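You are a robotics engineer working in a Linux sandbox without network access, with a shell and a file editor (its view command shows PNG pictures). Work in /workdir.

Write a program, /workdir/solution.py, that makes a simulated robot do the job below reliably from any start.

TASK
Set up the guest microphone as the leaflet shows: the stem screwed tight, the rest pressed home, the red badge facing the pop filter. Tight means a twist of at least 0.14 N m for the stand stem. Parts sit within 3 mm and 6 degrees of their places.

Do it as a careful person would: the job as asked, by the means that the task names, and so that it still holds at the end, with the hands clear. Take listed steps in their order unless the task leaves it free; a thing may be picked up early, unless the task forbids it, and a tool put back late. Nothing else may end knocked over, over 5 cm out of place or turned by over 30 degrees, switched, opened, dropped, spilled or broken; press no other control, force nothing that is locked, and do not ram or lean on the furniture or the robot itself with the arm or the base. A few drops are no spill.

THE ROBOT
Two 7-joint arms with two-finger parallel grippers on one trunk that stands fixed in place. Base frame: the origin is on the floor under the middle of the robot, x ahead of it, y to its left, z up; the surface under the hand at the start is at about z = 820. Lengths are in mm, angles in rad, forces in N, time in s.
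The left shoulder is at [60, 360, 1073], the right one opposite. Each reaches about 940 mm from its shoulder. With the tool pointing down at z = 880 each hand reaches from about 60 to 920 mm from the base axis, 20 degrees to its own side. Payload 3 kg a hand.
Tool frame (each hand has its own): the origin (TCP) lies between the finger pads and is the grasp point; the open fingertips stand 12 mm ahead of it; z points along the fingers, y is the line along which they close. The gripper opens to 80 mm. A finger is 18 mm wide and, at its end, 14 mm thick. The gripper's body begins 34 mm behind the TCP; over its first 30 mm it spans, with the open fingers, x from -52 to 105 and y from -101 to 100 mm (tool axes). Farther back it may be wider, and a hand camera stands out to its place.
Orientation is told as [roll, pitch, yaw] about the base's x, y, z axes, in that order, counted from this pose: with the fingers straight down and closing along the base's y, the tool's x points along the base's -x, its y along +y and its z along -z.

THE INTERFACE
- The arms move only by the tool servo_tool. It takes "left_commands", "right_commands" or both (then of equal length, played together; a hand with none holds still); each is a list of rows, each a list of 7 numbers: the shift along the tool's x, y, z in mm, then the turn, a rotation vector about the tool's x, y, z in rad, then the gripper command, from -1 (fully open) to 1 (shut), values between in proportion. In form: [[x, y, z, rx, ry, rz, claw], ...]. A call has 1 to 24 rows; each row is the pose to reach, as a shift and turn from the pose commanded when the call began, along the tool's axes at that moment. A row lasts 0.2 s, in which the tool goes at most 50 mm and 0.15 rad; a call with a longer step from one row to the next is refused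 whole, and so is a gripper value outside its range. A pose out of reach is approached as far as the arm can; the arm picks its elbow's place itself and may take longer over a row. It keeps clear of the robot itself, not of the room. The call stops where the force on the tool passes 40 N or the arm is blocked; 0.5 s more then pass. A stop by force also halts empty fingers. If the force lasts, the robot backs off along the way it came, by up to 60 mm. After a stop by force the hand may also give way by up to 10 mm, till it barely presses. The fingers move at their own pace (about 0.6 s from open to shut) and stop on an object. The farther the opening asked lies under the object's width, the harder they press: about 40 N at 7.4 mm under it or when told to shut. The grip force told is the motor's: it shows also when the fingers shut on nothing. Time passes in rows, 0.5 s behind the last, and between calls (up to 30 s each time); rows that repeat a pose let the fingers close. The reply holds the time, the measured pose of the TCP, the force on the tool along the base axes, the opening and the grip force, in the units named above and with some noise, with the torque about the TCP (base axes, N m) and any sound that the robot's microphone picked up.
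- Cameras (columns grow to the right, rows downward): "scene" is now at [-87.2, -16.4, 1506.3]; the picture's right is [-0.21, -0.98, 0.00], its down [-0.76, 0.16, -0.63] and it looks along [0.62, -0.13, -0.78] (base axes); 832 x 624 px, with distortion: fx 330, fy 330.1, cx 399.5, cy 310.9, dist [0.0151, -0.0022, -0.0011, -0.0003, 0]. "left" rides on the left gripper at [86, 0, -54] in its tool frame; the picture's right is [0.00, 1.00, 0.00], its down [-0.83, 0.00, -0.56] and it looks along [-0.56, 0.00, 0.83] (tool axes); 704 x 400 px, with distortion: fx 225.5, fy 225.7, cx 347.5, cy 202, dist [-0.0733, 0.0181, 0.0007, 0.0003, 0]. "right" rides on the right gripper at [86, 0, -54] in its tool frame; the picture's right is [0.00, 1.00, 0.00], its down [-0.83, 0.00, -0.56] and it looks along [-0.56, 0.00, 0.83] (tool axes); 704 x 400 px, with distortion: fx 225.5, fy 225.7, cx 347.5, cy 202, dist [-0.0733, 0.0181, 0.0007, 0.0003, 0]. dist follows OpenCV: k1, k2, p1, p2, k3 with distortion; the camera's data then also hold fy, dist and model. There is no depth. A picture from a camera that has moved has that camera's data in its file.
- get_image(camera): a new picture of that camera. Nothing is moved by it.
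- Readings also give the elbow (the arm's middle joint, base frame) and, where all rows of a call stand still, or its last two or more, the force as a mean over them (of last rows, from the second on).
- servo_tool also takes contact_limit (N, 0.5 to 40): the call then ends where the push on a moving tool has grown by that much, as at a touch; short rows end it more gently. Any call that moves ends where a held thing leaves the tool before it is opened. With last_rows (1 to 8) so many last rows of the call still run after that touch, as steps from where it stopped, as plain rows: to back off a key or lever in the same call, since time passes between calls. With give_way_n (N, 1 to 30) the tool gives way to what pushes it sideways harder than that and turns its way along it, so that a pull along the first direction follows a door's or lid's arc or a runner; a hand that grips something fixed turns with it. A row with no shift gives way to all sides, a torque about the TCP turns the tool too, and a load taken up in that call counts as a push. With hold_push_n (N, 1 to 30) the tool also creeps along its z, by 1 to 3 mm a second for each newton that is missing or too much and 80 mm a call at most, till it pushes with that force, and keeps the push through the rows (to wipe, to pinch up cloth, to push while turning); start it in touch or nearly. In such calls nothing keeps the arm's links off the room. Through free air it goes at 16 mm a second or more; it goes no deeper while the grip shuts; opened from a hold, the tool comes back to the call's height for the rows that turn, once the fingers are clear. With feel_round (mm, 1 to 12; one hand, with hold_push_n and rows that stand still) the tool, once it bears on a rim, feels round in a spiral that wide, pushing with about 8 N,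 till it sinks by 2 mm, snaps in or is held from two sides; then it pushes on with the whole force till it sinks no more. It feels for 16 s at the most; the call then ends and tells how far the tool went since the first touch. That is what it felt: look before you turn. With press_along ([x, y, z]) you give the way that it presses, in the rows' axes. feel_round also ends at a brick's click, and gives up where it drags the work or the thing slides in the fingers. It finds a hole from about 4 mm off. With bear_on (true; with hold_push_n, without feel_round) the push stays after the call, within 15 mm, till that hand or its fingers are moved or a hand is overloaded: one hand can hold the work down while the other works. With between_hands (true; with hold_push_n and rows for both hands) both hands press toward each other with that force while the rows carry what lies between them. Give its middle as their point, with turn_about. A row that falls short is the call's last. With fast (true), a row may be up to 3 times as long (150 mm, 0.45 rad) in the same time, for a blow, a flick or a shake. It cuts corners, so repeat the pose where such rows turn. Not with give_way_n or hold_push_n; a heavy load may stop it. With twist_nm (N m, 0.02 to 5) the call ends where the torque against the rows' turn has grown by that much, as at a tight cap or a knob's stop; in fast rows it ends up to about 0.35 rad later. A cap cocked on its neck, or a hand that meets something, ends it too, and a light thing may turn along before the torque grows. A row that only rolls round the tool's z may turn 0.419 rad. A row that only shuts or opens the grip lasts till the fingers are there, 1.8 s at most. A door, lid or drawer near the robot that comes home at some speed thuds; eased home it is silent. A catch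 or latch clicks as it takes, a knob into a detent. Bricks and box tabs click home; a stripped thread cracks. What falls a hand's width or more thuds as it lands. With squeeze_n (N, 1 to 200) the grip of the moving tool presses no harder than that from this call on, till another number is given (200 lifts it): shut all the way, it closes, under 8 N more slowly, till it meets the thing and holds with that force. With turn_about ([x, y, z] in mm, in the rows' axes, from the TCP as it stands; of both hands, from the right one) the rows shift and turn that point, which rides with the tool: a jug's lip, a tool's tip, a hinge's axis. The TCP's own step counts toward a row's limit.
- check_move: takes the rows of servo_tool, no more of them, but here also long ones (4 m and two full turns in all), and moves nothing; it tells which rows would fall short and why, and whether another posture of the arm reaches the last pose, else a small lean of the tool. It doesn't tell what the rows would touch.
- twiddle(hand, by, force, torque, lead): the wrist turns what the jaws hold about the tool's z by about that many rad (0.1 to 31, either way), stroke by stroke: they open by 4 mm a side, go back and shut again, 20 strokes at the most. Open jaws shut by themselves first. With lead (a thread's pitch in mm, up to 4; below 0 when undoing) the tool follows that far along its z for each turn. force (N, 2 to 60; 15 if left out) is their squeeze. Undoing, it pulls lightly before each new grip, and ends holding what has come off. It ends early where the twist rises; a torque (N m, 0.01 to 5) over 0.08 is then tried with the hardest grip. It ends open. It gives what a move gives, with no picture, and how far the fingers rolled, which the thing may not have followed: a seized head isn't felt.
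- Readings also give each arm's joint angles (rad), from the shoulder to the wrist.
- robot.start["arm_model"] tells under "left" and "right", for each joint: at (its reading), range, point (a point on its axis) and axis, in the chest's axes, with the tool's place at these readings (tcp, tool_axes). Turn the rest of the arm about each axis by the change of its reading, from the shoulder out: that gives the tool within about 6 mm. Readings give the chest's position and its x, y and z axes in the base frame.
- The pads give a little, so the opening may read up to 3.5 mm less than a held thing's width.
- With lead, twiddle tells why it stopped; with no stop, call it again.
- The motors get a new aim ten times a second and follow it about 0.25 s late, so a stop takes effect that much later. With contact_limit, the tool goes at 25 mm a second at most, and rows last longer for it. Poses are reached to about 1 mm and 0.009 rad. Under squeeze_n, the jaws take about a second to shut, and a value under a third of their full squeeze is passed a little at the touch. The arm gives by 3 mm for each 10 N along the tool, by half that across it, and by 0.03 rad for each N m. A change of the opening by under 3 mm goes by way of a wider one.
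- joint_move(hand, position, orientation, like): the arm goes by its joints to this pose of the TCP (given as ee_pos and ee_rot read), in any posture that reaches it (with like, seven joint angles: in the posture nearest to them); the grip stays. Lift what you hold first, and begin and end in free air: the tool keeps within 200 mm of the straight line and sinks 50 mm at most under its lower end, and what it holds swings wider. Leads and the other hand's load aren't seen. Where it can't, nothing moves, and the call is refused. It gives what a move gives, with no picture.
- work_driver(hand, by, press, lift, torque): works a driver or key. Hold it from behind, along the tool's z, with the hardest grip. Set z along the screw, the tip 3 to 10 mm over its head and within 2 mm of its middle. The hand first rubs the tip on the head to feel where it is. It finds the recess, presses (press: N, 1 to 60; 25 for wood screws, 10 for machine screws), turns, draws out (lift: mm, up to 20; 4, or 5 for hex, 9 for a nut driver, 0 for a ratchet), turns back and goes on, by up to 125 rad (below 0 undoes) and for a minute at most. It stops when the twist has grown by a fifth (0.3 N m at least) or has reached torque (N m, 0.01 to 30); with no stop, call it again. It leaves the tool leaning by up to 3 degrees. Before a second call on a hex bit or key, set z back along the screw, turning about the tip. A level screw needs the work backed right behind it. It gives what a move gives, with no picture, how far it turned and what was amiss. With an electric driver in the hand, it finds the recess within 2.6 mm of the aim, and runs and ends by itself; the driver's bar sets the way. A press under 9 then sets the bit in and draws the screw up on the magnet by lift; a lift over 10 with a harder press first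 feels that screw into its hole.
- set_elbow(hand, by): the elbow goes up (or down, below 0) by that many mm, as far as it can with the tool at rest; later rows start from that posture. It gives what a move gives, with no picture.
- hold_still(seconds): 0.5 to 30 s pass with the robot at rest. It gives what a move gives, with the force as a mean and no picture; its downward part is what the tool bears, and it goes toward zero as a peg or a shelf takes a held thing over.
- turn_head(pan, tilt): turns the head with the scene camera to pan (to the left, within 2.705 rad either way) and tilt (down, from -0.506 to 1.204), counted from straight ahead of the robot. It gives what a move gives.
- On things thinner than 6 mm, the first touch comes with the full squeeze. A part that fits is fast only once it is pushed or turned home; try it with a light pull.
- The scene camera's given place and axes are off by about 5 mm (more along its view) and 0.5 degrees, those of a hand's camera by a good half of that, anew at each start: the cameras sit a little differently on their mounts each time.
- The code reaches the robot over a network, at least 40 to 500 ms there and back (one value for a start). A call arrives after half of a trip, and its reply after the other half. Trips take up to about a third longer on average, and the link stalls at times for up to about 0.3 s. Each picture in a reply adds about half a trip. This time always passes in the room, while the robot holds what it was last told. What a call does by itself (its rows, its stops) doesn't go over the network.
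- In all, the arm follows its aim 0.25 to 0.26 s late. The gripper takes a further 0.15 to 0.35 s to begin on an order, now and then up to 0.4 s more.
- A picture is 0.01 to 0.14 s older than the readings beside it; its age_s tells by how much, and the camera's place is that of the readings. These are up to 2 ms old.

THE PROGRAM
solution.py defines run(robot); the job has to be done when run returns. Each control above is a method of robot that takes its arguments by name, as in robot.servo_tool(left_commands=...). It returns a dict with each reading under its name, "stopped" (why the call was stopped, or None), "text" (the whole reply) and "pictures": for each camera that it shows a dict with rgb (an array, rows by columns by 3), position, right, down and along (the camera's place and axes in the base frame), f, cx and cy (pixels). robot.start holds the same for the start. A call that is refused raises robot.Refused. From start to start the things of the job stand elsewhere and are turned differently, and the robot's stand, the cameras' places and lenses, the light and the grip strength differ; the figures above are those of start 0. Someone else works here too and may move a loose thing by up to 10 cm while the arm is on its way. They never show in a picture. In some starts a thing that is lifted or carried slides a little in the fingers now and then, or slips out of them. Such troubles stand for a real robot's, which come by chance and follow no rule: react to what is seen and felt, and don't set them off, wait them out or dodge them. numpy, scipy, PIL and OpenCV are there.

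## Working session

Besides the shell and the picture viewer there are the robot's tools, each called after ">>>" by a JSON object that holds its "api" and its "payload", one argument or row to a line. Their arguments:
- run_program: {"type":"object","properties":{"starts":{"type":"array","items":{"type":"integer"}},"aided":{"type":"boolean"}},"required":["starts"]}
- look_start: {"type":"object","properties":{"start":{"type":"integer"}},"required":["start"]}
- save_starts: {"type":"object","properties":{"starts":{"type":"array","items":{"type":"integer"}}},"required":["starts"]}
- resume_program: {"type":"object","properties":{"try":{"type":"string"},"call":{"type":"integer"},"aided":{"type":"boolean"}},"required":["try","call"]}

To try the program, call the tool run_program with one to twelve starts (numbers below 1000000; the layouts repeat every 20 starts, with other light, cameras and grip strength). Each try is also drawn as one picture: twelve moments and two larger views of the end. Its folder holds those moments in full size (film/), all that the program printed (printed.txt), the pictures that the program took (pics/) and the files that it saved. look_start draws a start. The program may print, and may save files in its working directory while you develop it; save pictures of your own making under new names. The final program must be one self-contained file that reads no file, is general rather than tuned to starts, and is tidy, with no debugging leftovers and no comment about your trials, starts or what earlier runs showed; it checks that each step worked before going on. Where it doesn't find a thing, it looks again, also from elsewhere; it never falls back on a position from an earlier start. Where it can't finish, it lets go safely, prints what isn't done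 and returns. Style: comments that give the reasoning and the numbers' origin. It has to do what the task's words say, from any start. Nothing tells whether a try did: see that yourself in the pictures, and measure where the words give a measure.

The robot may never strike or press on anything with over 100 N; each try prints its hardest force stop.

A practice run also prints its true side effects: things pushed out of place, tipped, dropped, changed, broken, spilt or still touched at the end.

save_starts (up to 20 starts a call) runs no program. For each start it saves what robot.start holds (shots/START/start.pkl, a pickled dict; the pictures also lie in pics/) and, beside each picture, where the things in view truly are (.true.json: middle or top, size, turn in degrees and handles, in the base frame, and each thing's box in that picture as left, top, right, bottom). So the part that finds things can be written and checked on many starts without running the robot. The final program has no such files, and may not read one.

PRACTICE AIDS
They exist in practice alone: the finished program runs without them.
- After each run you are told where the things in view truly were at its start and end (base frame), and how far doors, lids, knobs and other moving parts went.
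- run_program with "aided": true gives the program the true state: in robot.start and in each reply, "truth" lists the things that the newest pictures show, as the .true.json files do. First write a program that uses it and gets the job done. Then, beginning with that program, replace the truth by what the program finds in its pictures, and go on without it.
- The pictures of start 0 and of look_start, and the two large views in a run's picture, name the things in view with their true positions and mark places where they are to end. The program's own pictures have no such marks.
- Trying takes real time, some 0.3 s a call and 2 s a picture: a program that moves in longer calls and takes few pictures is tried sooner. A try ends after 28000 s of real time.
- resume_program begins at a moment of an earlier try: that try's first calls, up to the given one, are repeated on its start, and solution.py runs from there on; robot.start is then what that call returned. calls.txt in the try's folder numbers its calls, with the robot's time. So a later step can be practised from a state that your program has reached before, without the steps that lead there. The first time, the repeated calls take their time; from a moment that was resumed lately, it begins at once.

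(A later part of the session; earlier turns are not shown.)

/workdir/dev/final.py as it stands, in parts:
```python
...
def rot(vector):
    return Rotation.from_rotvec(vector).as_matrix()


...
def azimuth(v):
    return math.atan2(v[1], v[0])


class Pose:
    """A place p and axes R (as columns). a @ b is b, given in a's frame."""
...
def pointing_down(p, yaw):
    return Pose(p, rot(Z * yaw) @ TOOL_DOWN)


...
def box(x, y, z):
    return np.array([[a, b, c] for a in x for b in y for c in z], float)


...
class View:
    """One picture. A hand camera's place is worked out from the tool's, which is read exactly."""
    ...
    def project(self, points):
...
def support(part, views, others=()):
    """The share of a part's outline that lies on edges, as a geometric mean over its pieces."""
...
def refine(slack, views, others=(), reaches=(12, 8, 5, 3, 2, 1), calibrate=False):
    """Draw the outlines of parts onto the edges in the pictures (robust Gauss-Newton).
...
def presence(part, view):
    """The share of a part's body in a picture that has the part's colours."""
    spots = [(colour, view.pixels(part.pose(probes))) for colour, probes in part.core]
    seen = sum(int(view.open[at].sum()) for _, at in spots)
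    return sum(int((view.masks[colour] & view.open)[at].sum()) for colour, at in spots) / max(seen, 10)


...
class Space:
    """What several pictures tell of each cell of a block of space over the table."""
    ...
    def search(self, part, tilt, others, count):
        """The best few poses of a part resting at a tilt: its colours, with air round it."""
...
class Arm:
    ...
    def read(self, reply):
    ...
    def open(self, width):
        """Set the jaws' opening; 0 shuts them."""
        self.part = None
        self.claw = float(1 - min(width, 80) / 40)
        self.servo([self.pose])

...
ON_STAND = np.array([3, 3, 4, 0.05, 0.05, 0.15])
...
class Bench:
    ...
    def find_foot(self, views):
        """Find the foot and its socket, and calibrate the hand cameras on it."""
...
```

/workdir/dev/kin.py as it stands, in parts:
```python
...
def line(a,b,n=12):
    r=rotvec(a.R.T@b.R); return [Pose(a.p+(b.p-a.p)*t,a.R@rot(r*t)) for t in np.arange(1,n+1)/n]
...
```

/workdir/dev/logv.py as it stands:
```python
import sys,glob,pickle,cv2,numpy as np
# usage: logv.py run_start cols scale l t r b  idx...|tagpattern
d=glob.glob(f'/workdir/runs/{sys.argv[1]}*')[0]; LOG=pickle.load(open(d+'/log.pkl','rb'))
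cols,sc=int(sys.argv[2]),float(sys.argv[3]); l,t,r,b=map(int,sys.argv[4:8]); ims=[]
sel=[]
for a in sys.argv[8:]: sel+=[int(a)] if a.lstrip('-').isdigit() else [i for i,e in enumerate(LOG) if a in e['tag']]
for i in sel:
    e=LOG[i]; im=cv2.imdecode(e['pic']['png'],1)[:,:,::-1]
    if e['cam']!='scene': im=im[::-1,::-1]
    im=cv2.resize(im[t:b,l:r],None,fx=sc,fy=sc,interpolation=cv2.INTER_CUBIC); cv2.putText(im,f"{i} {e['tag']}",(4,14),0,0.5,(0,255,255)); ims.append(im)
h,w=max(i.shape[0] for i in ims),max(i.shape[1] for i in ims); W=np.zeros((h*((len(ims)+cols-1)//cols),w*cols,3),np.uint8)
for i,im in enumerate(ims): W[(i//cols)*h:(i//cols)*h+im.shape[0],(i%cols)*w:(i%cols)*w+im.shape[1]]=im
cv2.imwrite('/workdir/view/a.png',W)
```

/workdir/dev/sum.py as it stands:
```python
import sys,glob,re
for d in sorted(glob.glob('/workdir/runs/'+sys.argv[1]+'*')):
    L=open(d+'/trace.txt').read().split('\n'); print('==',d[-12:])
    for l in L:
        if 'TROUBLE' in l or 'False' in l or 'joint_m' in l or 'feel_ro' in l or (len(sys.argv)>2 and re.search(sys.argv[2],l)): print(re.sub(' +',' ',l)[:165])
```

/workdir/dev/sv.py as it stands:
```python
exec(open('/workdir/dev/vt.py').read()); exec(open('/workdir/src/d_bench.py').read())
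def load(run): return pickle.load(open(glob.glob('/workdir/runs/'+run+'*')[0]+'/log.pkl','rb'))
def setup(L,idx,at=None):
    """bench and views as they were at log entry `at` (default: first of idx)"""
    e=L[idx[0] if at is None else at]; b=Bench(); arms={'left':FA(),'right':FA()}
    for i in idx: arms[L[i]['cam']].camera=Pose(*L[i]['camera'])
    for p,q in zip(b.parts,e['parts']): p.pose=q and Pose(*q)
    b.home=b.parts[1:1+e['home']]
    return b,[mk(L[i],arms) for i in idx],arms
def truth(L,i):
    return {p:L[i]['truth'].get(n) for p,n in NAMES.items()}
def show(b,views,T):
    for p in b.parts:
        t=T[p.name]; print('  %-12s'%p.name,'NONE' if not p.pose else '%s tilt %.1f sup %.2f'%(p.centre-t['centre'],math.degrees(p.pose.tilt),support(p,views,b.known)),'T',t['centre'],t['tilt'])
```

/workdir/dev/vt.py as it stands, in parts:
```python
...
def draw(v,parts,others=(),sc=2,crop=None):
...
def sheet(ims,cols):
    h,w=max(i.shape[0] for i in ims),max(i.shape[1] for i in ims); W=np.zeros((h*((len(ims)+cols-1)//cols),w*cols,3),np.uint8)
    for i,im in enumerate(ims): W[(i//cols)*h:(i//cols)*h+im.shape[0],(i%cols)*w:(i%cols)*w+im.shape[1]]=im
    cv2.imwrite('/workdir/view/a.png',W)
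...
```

```bash
cd /workdir; python3 dev/sum.py 024 "measure_held left.*pop|inspect pop"
```

```text
== 024_start102
 68.8 start_thread right #41 L9 False off [-0.1 1.1 5.5] tilt 0.4 spin 132.5 T[720 -65 887] y35 t0
 72.2 TROUBLE the foot is not where it was | foot T[720 -66 862] y-24 t0
 111.6 TROUBLE the foot was not found | foot T[606 44 845] y-74 t0
 162.5 TROUBLE the right hand was stopped on its way | 
 208.1 TROUBLE the right hand was stopped on its way | 
 261.4 TROUBLE the foot is not where it was | foot T[606 45 864] y-12 t0
 314.8 TROUBLE the right hand was stopped on its way | 
 352.5 TROUBLE the stem is not where it was | stem T[607 44 888] y81 t0
 758.5 TROUBLE the pop filter is not firmly in the fingers | pop filter T[688 176 827] y-91 t90
 833.1 measure_held left #427 L99 off [ 1.3 -3.8 36.2] tilt 2.8 spin -175.2 in hand [-0.7 -0.5 10.1] pop filter at [555.9 39.1 989.9] tilt 2.8 spin 14.1 T[557 39 991
 836.9 measure_held left #432 L101 off [ 2.8 -0.1 25.2] tilt 1.8 spin 177.7 in hand [-0.9 -0.5 8.8] pop filter at [553. 35.2 979.2] tilt 1.8 spin 7.2 T[553 35 981] y
 840.4 measure_held left #437 L103 off [ 0.5 0.9 26.9] tilt 0.7 spin 179.8 in hand [-0.8 -0.5 8.9] pop filter at [552.4 34.4 981.3] tilt 0.2 spin 10.0 T[552 34 983] 
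 870.9 inspect pop filter #454 L105 True off [-0.7 0.5 0.5] tilt 0.8 spin -176.1 T[552 35 954] y-76 t0 foot T[608 44 845] y-81 t0
== 024_start105
 63.9 start_thread right #44 L9 False off [ 0.3 -0.7 6.6] tilt 0.4 spin -77.8 T[520 -65 887] y174 t0
 66.5 TROUBLE the foot is not where it was | foot T[521 -66 861] y-35 t0
 422.9 inspect microphone #202 L40 False off [0.2 2.2 0. ] tilt 0.7 spin -20.0 T[409 -74 988] y114 t0 foot T[409 -74 845] y132 t0
 483.8 TROUBLE no free way for the right hand | 
 570.0 inspect foam hood #299 L63 False off [-0.7 2.5 1.6] tilt 1.9 spin -41.3 T[409 -74 1034] y-86 t0 foot T[409 -74 845] y132 t0
 603.6 inspect foam hood #320 L67 False off [-0.9 2.5 0.8] tilt 1.6 spin -26.2 T[409 -74 1034] y-86 t0 foot T[409 -74 845] y132 t0
 634.6 inspect foam hood #337 L71 False off [-0.3 2.6 1. ] tilt 2.1 spin -20.3 T[409 -74 1034] y-86 t0 foot T[409 -74 845] y132 t0
 667.3 inspect foam hood #356 L75 False off [0.1 2.6 1.2] tilt 2.1 spin 17.1 T[409 -73 1034] y-86 t0 foot T[409 -74 845] y132 t0
 700.3 inspect foam hood #375 L79 False off [0.9 3.1 1.1] tilt 1.8 spin 48.1 T[410 -73 1034] y-86 t0 foot T[409 -74 845] y132 t0
 734.9 inspect foam hood #396 L83 False off [0.9 3.5 1.1] tilt 2.1 spin 67.3 T[410 -73 1034] y-86 t0 foot T[409 -74 845] y132 t0
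 769.2 inspect foam hood #416 L87 False off [1.1 3.3 1.1] tilt 2.2 spin 97.1 T[410 -73 1034] y-86 t0 foot T[409 -74 845] y132 t0
== 024_start110
 389.6 measure_held left #196 L41 off [-1.6 1.9 39.2] tilt 0.3 spin -179.0 in hand [ 0.6 -0. 7.6] pop filter at [415.1 -66.7 992.6] tilt 0.1 spin 0.4 T[416 -66 993] 
 392.8 measure_held left #201 L43 off [ 3.1 -0.3 25.5] tilt 0.7 spin -178.8 in hand [0.5 0.1 6.5] pop filter at [412.6 -65.4 979.2] tilt 1.0 spin 0.6 T[413 -65 979] 
 395.7 measure_held left #206 L45 off [-2. 0.9 26.4] tilt 1.0 spin -179.6 in hand [0.7 0. 7.3] pop filter at [414.2 -66.4 980. ] tilt 0.9 spin -0.2 T[415 -66 980] y-
 422.3 inspect pop filter #222 L47 True off [-0.1 0.5 0.6] tilt 0.5 spin 178.2 T[414 -65 954] y-92 t0 foot T[470 -65 845] y-90 t0
== 024_start113
 432.0 measure_held left #188 L40 off [ 0.4 -0.9 40.1] tilt 0.2 spin -179.8 in hand [ 1.8 -0.5 7.3] pop filter at [563.2 -64.1 993.6] tilt 0.1 spin -0.3 T[565 -64 99
 435.8 measure_held left #192 L42 off [-1. 0.9 27.3] tilt 0.4 spin -179.8 in hand [ 3.3 -0.5 7.8] pop filter at [564.1 -65.6 980.8] tilt 0.3 spin -0.4 T[565 -66 980]
 440.6 measure_held left #197 L44 off [ 0.9 0.4 25.2] tilt 0.2 spin -177.3 in hand [ 2.6 -0.3 7.4] pop filter at [563.2 -65.6 978.7] tilt 0.3 spin 1.9 T[564 -66 978]
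 449.2 measure_held left #203 L46 off [-0.6 -0.6 16.8] tilt 0.6 spin 178.1 in hand [-1.8 -0.7 7.1] pop filter at [563.5 -64.8 970.3] tilt 0.8 spin -2.8 T[565 -66 974
 457.2 #204 servo_t l hold_pu=10 feel_ro=4 [554.7, -64.1, 895.9] y128 w 12.9 | the left tool went since the first touch: [-2.2, 0.5, -19.9] heard: snap stopped in ro
 480.1 inspect pop filter #215 L48 False off [ 0.7 -0.6 0.5] tilt 0.5 spin -173.4 T[563 -65 954] y-86 t0 foot T[619 -65 845] y-90 t0
 534.5 inspect pop filter #243 L52 False off [-0.1 0.1 0.3] tilt 0.7 spin -173.9 T[563 -65 954] y-86 t0 foot T[619 -65 845] y-90 t0
 553.0 TROUBLE the pop filter is not where it was | pop filter T[563 -65 954] y-86 t0
 614.3 TROUBLE the pop filter is not where it was | pop filter T[563 -65 954] y-86 t0
 693.2 measure_held left #316 L70 off [ 2.3 -0. 38.4] tilt 0.2 spin 174.7 in hand [ 0.5 -0.5 5.8] pop filter at [563. -64.4 993. ] tilt 0.6 spin -6.1 T[565 -65 992] 
 698.0 measure_held left #321 L72 off [-0.7 0.1 26.7] tilt 0.2 spin -170.8 in hand [ 0.4 -0.4 6.2] pop filter at [565.7 -65.2 981. ] tilt 0.6 spin 8.2 T[568 -66 979]
 707.7 measure_held left #328 L74 off [ 0.8 0.6 21. ] tilt 1.0 spin 178.7 in hand [ 0.3 -0.7 5.1] pop filter at [565.1 -65.4 975. ] tilt 1.2 spin -2.2 T[567 -66 974]
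 716.5 #329 servo_t l hold_pu=10 feel_ro=4 [555.6, -64.0, 898.4] y-168 w 13.0 | the left tool went since the first touch: [-3.1, 1.5, -20.5] heard: snap stopped in r
 739.2 inspect pop filter #340 L76 True off [-0.1 -0.2 -0.2] tilt 0.5 spin -177.8 T[563 -65 954] y-89 t0 foot T[619 -65 845] y-90 t0
== 024_start117
 62.7 TROUBLE the stem is not firmly in the fingers | stem T[687 -128 839] y-153 t86
 97.1 TROUBLE the stem was not found | stem T[694 -123 837] y-144 t82
 141.6 TROUBLE the stem was not found | stem T[694 -123 837] y-144 t82
 184.0 TROUBLE the stem was not found | stem T[694 -123 837] y-144 t82
 224.5 TROUBLE the stem was not found | stem T[694 -123 837] y-144 t82
 277.0 TROUBLE the right hand was stopped on its way | 
 327.9 TROUBLE no free way for the right hand | 
 379.7 TROUBLE no free way for the right hand | 
== 024_start119
 350.4 #159 servo_t r hold_pu=10 feel_ro=4 [571.9, -114.0, 1024.6] y-152 w 35.7 | the right tool went since the first touch: [-3.5, 2.7, -29.7] stopped in row 3 (rig
 361.8 inspect microphone #166 L31 False off [-0.1 0.6 0.1] tilt 1.3 spin 5.8 T[570 -116 988] y-79 t0 foot T[570 -115 845] y-90 t0
 415.0 TROUBLE the foam hood is not where it was | foam hood T[619 -332 851] y-15 t0
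 524.0 measure_held left #270 L56 off [-2.4 -0.4 37.7] tilt 0.3 spin 171.1 in hand [-0.2 -0.2 7.4] pop filter at [ 516.3 -115. 991.1] tilt 0.2 spin -9.0 T[517 -115 9
 527.4 measure_held left #274 L58 off [ 0.7 0.4 25.3] tilt 0.7 spin 171.3 in hand [-1.1 -0.1 7.1] pop filter at [ 514.2 -116. 978.3] tilt 0.5 spin -8.9 T[514 -116 98
 560.5 inspect pop filter #291 L60 False off [-0.7 -0.2 0.5] tilt 0.2 spin -161.0 T[514 -115 954] y-71 t0 foot T[570 -115 845] y-90 t0
 581.6 TROUBLE the pop filter is not where it was | pop filter T[514 -115 954] y-71 t0
 682.8 inspect pop filter #350 L71 False off [-0.5 -0.2 -0.1] tilt 0.7 spin 19.2 T[514 -115 954] y-71 t0 foot T[570 -115 845] y-90 t0
 715.9 measure_held left #370 L75 off [ 0.4 -1.6 38.7] tilt 0.8 spin 2.0 in hand [-0.6 -0.2 7. ] pop filter at [ 514.7 -114.7 992.4] tilt 1.0 spin -178.2 T[515 -115 
 721.0 measure_held left #375 L77 off [ 0.8 0.9 26.9] tilt 0.2 spin 7.3 in hand [-0.5 -0.1 6.8] pop filter at [ 512.9 -116.6 980.3] tilt 0.1 spin -173.0 T[514 -117 9
 724.2 measure_held left #379 L79 off [-0.4 -0.3 26.3] tilt 0.3 spin 0.3 in hand [-0.4 -0.2 6.8] pop filter at [ 513.5 -115.3 979.8] tilt 0.3 spin 179.9 T[514 -116 9
 756.7 inspect pop filter #395 L81 True off [-0.5 -0. 0.7] tilt 0.2 spin 1.9 T[514 -115 954] y-88 t0 foot T[570 -115 845] y-90 t0
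```

```bash
cd /workdir; for s in 102 105 110 113 119; do grep -m1 -B1 -A2 "hold_pu=6" runs/024_start$s/all.txt | sed -E 's/^[^[]*\[[^,]*, [^,]*, ([0-9.]*)\].*\] [0-9.]* [0-9.]* \[/z\1 [/' | cut -c1-28 | tr '\n' ' '; echo; done; grep -A8 "pick stem" runs/024_start117/trace.txt | sed 's/  */ /g' | cut -c1-190 | head -9; grep -B7 -A1 "#159" runs/024_start119/trace.txt | sed 's/  */ /g' | cut -c1-190
```

```text
z895.4 [1.2, 0.7, -0.4] stop z890.3 [-6.7, -3.6, 7.8]  z890.3 [-3.1, -2.3, -1.8]  z890.3 [-2.4, -1.3, -4.6]  
z894.8 [-0.5, 0.4, 0.0] stop z890.2 [-2.1, 1.7, 6.0]  z890.3 [1.7, 3.7, -2.3]  z890.3 [3.1, 3.7, -9.9]  
z890.7 [0.2, -0.2, -2.0] sto z890.2 [-0.5, -4.2, 6.6]  z890.2 [5.9, -2.5, -5.0]  z890.2 [4.5, -0.9, -6.8]  
z890.4 [0.8, -0.2, -0.6] sto z890.1 [4.3, -4.1, 4.7]  z890.1 [4.5, -3.4, -3.5]  z890.1 [5.9, -0.8, -4.2]  
z894.7 [0.3, 0.2, -0.6] stop z890.3 [-1.4, 2.0, 6.3]  z890.3 [1.7, 3.5, -4.9]  z890.3 [2.4, 4.6, -7.4]  
 60.1 pick stem #28 L7 right yaw 18 w 24.0 g 44 clear 8
 62.7 TROUBLE the stem is not firmly in the fingers | stem T[687 -128 839] y-153 t86
 66.1 let_go #32 L7 
 97.1 TROUBLE the stem was not found | stem T[694 -123 837] y-144 t82
 97.1 let_go #48 L13 
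 141.6 TROUBLE the stem was not found | stem T[694 -123 837] y-144 t82
 141.6 let_go #64 L19 
 184.0 TROUBLE the stem was not found | stem T[694 -123 837] y-144 t82
 184.0 let_go #80 L25 
 330.0 carry right #145 L25 
 330.0 measure_held right #146 L26 off [ 1.6 1. 47.3] tilt 0.9 spin 2.1 in hand [-0.8 -0.4 -0.6] microphone at [ 570.1 -116.8 1035.1] tilt 0.6 spin 179.7 T[571 -116 1035] y-84 t0
 331.7 measure_held right #148 L27 off [ 1.1 -0.4 36.4] tilt 0.4 spin -2.1 in hand [-1. -0.4 -0.8] microphone at [ 572.5 -115.6 1024.3] tilt 0.3 spin 177.7 T[574 -115 1024] y-86 t1
 335.1 measure_held right #152 L28 off [-0.8 -0.8 35.4] tilt 0.1 spin -4.4 in hand [-0.9 -0.4 -0.7] microphone at [ 573.9 -115.4 1023.3] tilt 0.6 spin 179.5 T[575 -115 1023] y-84 t1
 340.1 #156 servo_t r contact=4 [574.7, -116.8, 1054.6] y-152 w 35.7 | stopped in row 4 (right hand): touch
 340.1 lower right #156 L28 off [-0.9 0.6 31.2] tilt 0.4 spin -0.4 T[575 -116 1019] y-80 t1
 343.2 measure_held right #158 L29 off [-1.8 0.6 31.1] tilt 0.5 spin -5.5 in hand [-0.9 -0.3 -0.7] microphone at [ 574.1 -116.7 1018.9] tilt 0.4 spin -176.4 T[575 -116 1018] y-80 t1
 350.4 #159 servo_t r hold_pu=10 feel_ro=4 [571.9, -114.0, 1024.6] y-152 w 35.7 | the right tool went since the first touch: [-3.5, 2.7, -29.7] stopped in row 3 (right hand): it sank and bea
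 350.4 press_home right #159 L29 True off [ 1.6 -0.6 1.3] tilt 1.1 spin -5.3 T[571 -114 989] y-80 t2
 361.8 inspect microphone #166 L31 False off [-0.1 0.6 0.1] tilt 1.3 spin 5.8 T[570 -116 988] y-79 t0 foot T[570 -115 845] y-90 t0
```

```bash
cd /workdir && python3 dev/logv.py 024_start119 3 0.66 0 0 704 400 55 56 57 58 59 60; grep -A12 -m1 "pick pop" runs/024_start119/trace.txt | sed 's/  */ /g' | cut -c1-200
```

```text
 511.8 pick pop filter #263 L54 left yaw 175 w 12.6 g 40 clear 46
 524.0 carry left #268 L54 
 524.0 measure_held left #270 L56 off [-2.4 -0.4 37.7] tilt 0.3 spin 171.1 in hand [-0.2 -0.2 7.4] pop filter at [ 516.3 -115. 991.1] tilt 0.2 spin -9.0 T[517 -115 994] y-89 t1
 527.4 measure_held left #274 L58 off [ 0.7 0.4 25.3] tilt 0.7 spin 171.3 in hand [-1.1 -0.1 7.1] pop filter at [ 514.2 -116. 978.3] tilt 0.5 spin -8.9 T[514 -116 982] y-80 t1
 534.6 lower left #278 L58 off [-0.2 0. -1.7] tilt 0.2 spin -180.0 T[514 -116 955] y-71 t0
 538.0 #279 servo_t l hold_pu=10 [507.2, -117.3, 895.7] y20 w 12.6 | heard: snap
 538.0 press_home left #279 L58 True off [-0.3 -0.4 -2.3] tilt 0.4 spin 180.0 T[514 -115 954] y-71 t0
 560.5 inspect pop filter #291 L60 False off [-0.7 -0.2 0.5] tilt 0.2 spin -161.0 T[514 -115 954] y-71 t0 foot T[570 -115 845] y-90 t0
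 566.9 #294 set_elb r by=300 [381.7, -379.7, 1139.7] y0 w 80.0 | right hand out of reach, approached as far as the arm can: row 1
 581.6 TROUBLE the pop filter is not where it was | pop filter T[514 -115 954] y-71 t0
 581.6 let_go #301 L61 
 624.2 survey #322 L67 back 136 cams [ 82.4 -0.6 -55.6] [ 88.1 -2. -58.1]
 foot at [ 569.7 -115.4 845. ] tilt 0.5 spin -180.0 T[570 -115 845] y-90 t0
```

View /workdir/view/a.png

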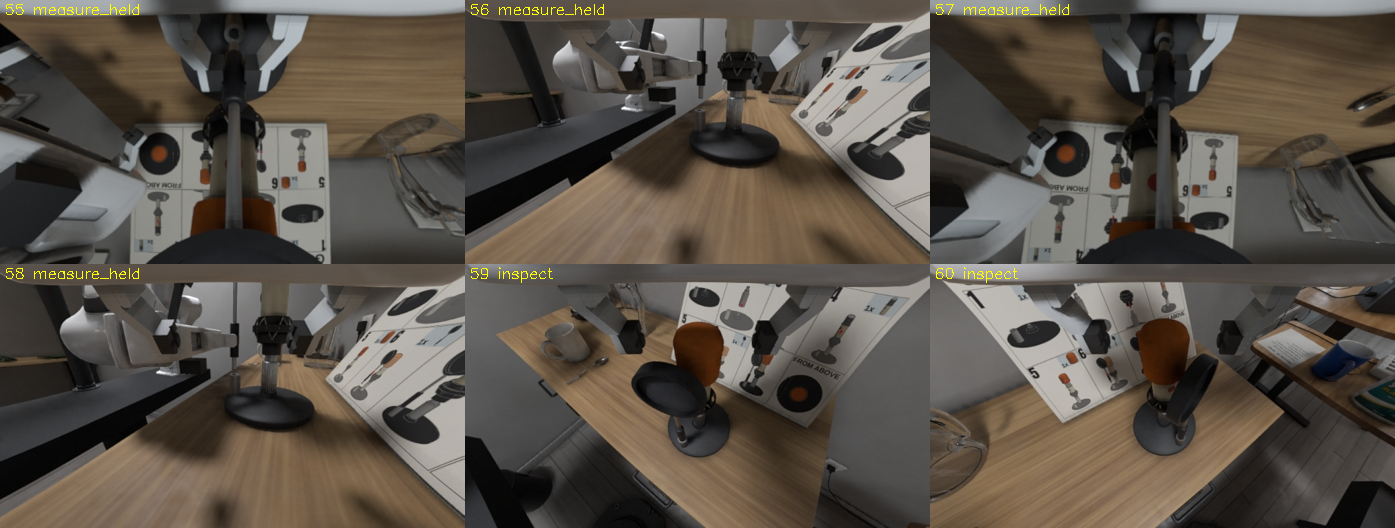

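```bash
cd /workdir && cat > dev/u3.py <<'EOF'
exec(open('/workdir/dev/sv.py').read())
ims=[]
def boxes(v,tool,im,sc,flip):
    for b,c in ((box((-32,32),(-101,101),(-100,-34)),(0,255,0)),(box((-52,105),(-35,35),(-75,-34)),(0,0,255))):
        q=v.project(tool(b))
        if flip: q=np.array([703,399])-q
        q=((q+.5)*sc-.5).astype(int)
        for i in range(8):
            for j in (1,2,4):
                if i<i^j: cv2.line(im,tuple(q[i]),tuple(q[i^j]),c,1)
L=load('024_start119'); e=L[58]; b,V,A=setup(L,[58]); v=V[0]
im=cv2.resize(v.lens['rgb'][::-1,::-1,::-1].copy(),None,fx=3,fy=3,interpolation=cv2.INTER_CUBIC); im=np.clip(im*1.7,0,255).astype(np.uint8); boxes(v,Pose(*e['helped'][:2]),im,3,True); ims.append(im[0:600,250:1050])
s=pickle.load(open('/workdir/shots/0/start.pkl','rb')); v=View(s['pictures']['scene'])
im=cv2.resize(v.lens['rgb'][:,:,::-1].copy(),None,fx=3,fy=3,interpolation=cv2.INTER_CUBIC); im=np.clip(im*1.4,0,255).astype(np.uint8)
for n in('left','right'):
    boxes(v,pointing_down(s[n+'_ee_pos'],0),im,3,False); c=(v.project(np.array(s[n+'_ee_pos'])+(-20,0,70))*3).astype(int)
ims.append(im[max(c[1]-300,0):c[1]+300,c[0]-300:c[0]+300]); c=(v.project(np.array(s['left_ee_pos'])+(-20,0,70))*3).astype(int); ims.append(im[max(c[1]-300,0):c[1]+300,c[0]-300:c[0]+300])
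cv2.imwrite('/workdir/view/a.png',cv2.resize(np.hstack([np.pad(i,((0,600-i.shape[0]),(0,0),(0,0))) for i in ims]),None,fx=.8,fy=.8,interpolation=cv2.INTER_AREA))
EOF
python3 dev/u3.py
```

```text
(no output)
```

View /workdir/view/a.png

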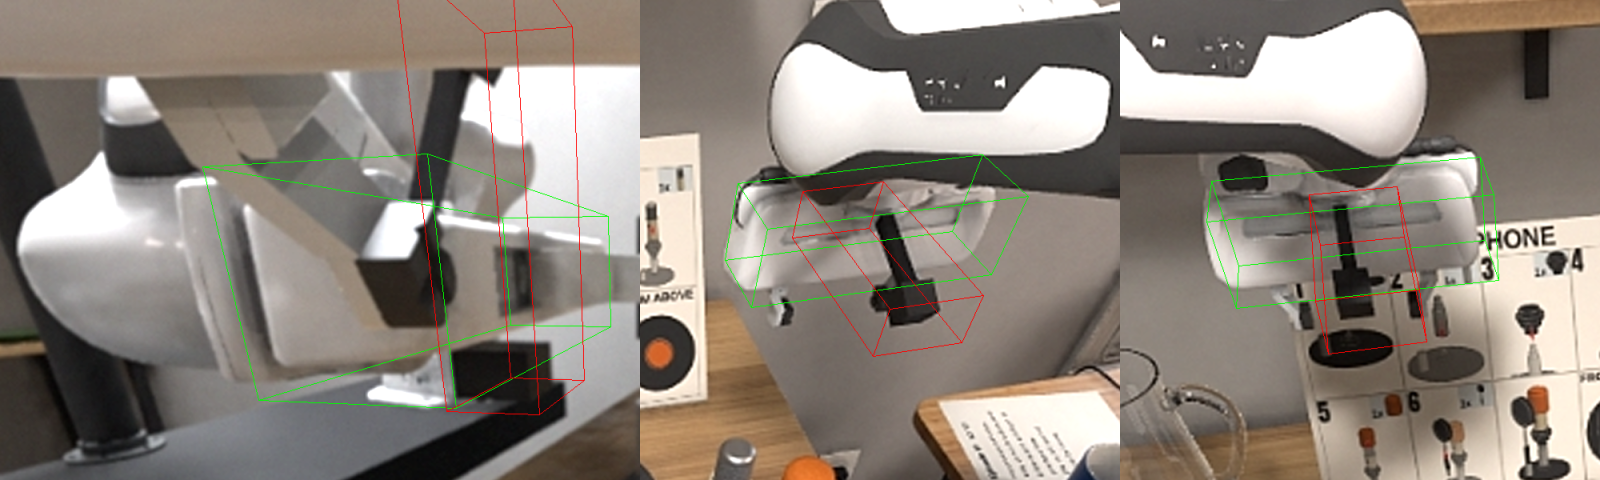

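```bash
cd /workdir && cat > dev/u4.py <<'EOF'
exec(open('/workdir/dev/sv.py').read())
L=load('024_start117'); g=list(range(8,14)); b,V,A=setup(L,g); b.calibrated=True; b.find_foot(V); s=b.parts[1]; s.pose=None; T=truth(L,13); print(T['stem']); c=np.array(T['stem']['centre'])
best=[]
for h in range(0,360,20):
    R=rot(Z*math.radians(h))@rot(Y*math.radians(82)); s.pose=Pose(c-R@s.middle,R); refine({s:ON_STAND},V,b.known); best.append((round(support(s,V,b.known),2),h,s.pose))
best.sort(key=lambda e:-e[0]); print([e[:2] for e in best[:5]]); s.pose=best[0][2]; print(s.centre,s.pose.R[:,2],math.degrees(s.pose.tilt),[round(presence(s,v),2) for v in V],[round(support(s,[v],b.known),2) for v in V])
ims=[]
for v in V:
    q=np.array([703,399])-v.project(c); ims.append(draw(v,[],b.known,3,(max(q[0]-40,0),max(q[1]-35,0),q[0]+40,q[1]+35)))
sheet(ims,6)
p0=s.pose; s.pose=None; cc=b.foot.pose.p[:2]; sp=Space(V,cc-(200,350),cc+(180,430),144)
for q in sp.search(s,math.pi/2,b.known,10): print(q(s.middle),round(math.degrees(azimuth(q.R[:,2]))),end=' ')
EOF
python3 dev/u4.py
```

```text
{'name': 'stand stem', 'centre': [694.0, -123.0, 837.0], 'size': [25.0, 25.0, 71.0], 'yaw': -144.0, 'tilt': 82, 'foot_top_z': [817.0, 856.0]}
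[(0.67, 140), (0.66, 120), (0.53, 300), (0.51, 320), (0.46, 100)]
[ 693.4 -123.2  836.6] [-0.6  0.8  0.2] 80.07141220468694 [1.0, 0.97, 0.96, 1.0, 0.97, 1.0] [0.0, 0.58, 0.61, 0.48, 0.45, 0.79]
[ 695.6 -127.5  832.4] -60 [ 703.6 -139.5  832.4] 120 [ 523.6 -199.5  832.4] -90 [ 687.6 -127.5  832.4] -45 [ 523.6 -247.5  832.4] 90 [ 527.6 -211.5  832.4] -105 [ 511.6 -199.5  832.4] -75 [ 531.6 -247.5  832.4] 105 [ 515.6 -247.5  832.4] 75 [ 695.6 -139.5  832.4] 105 
```

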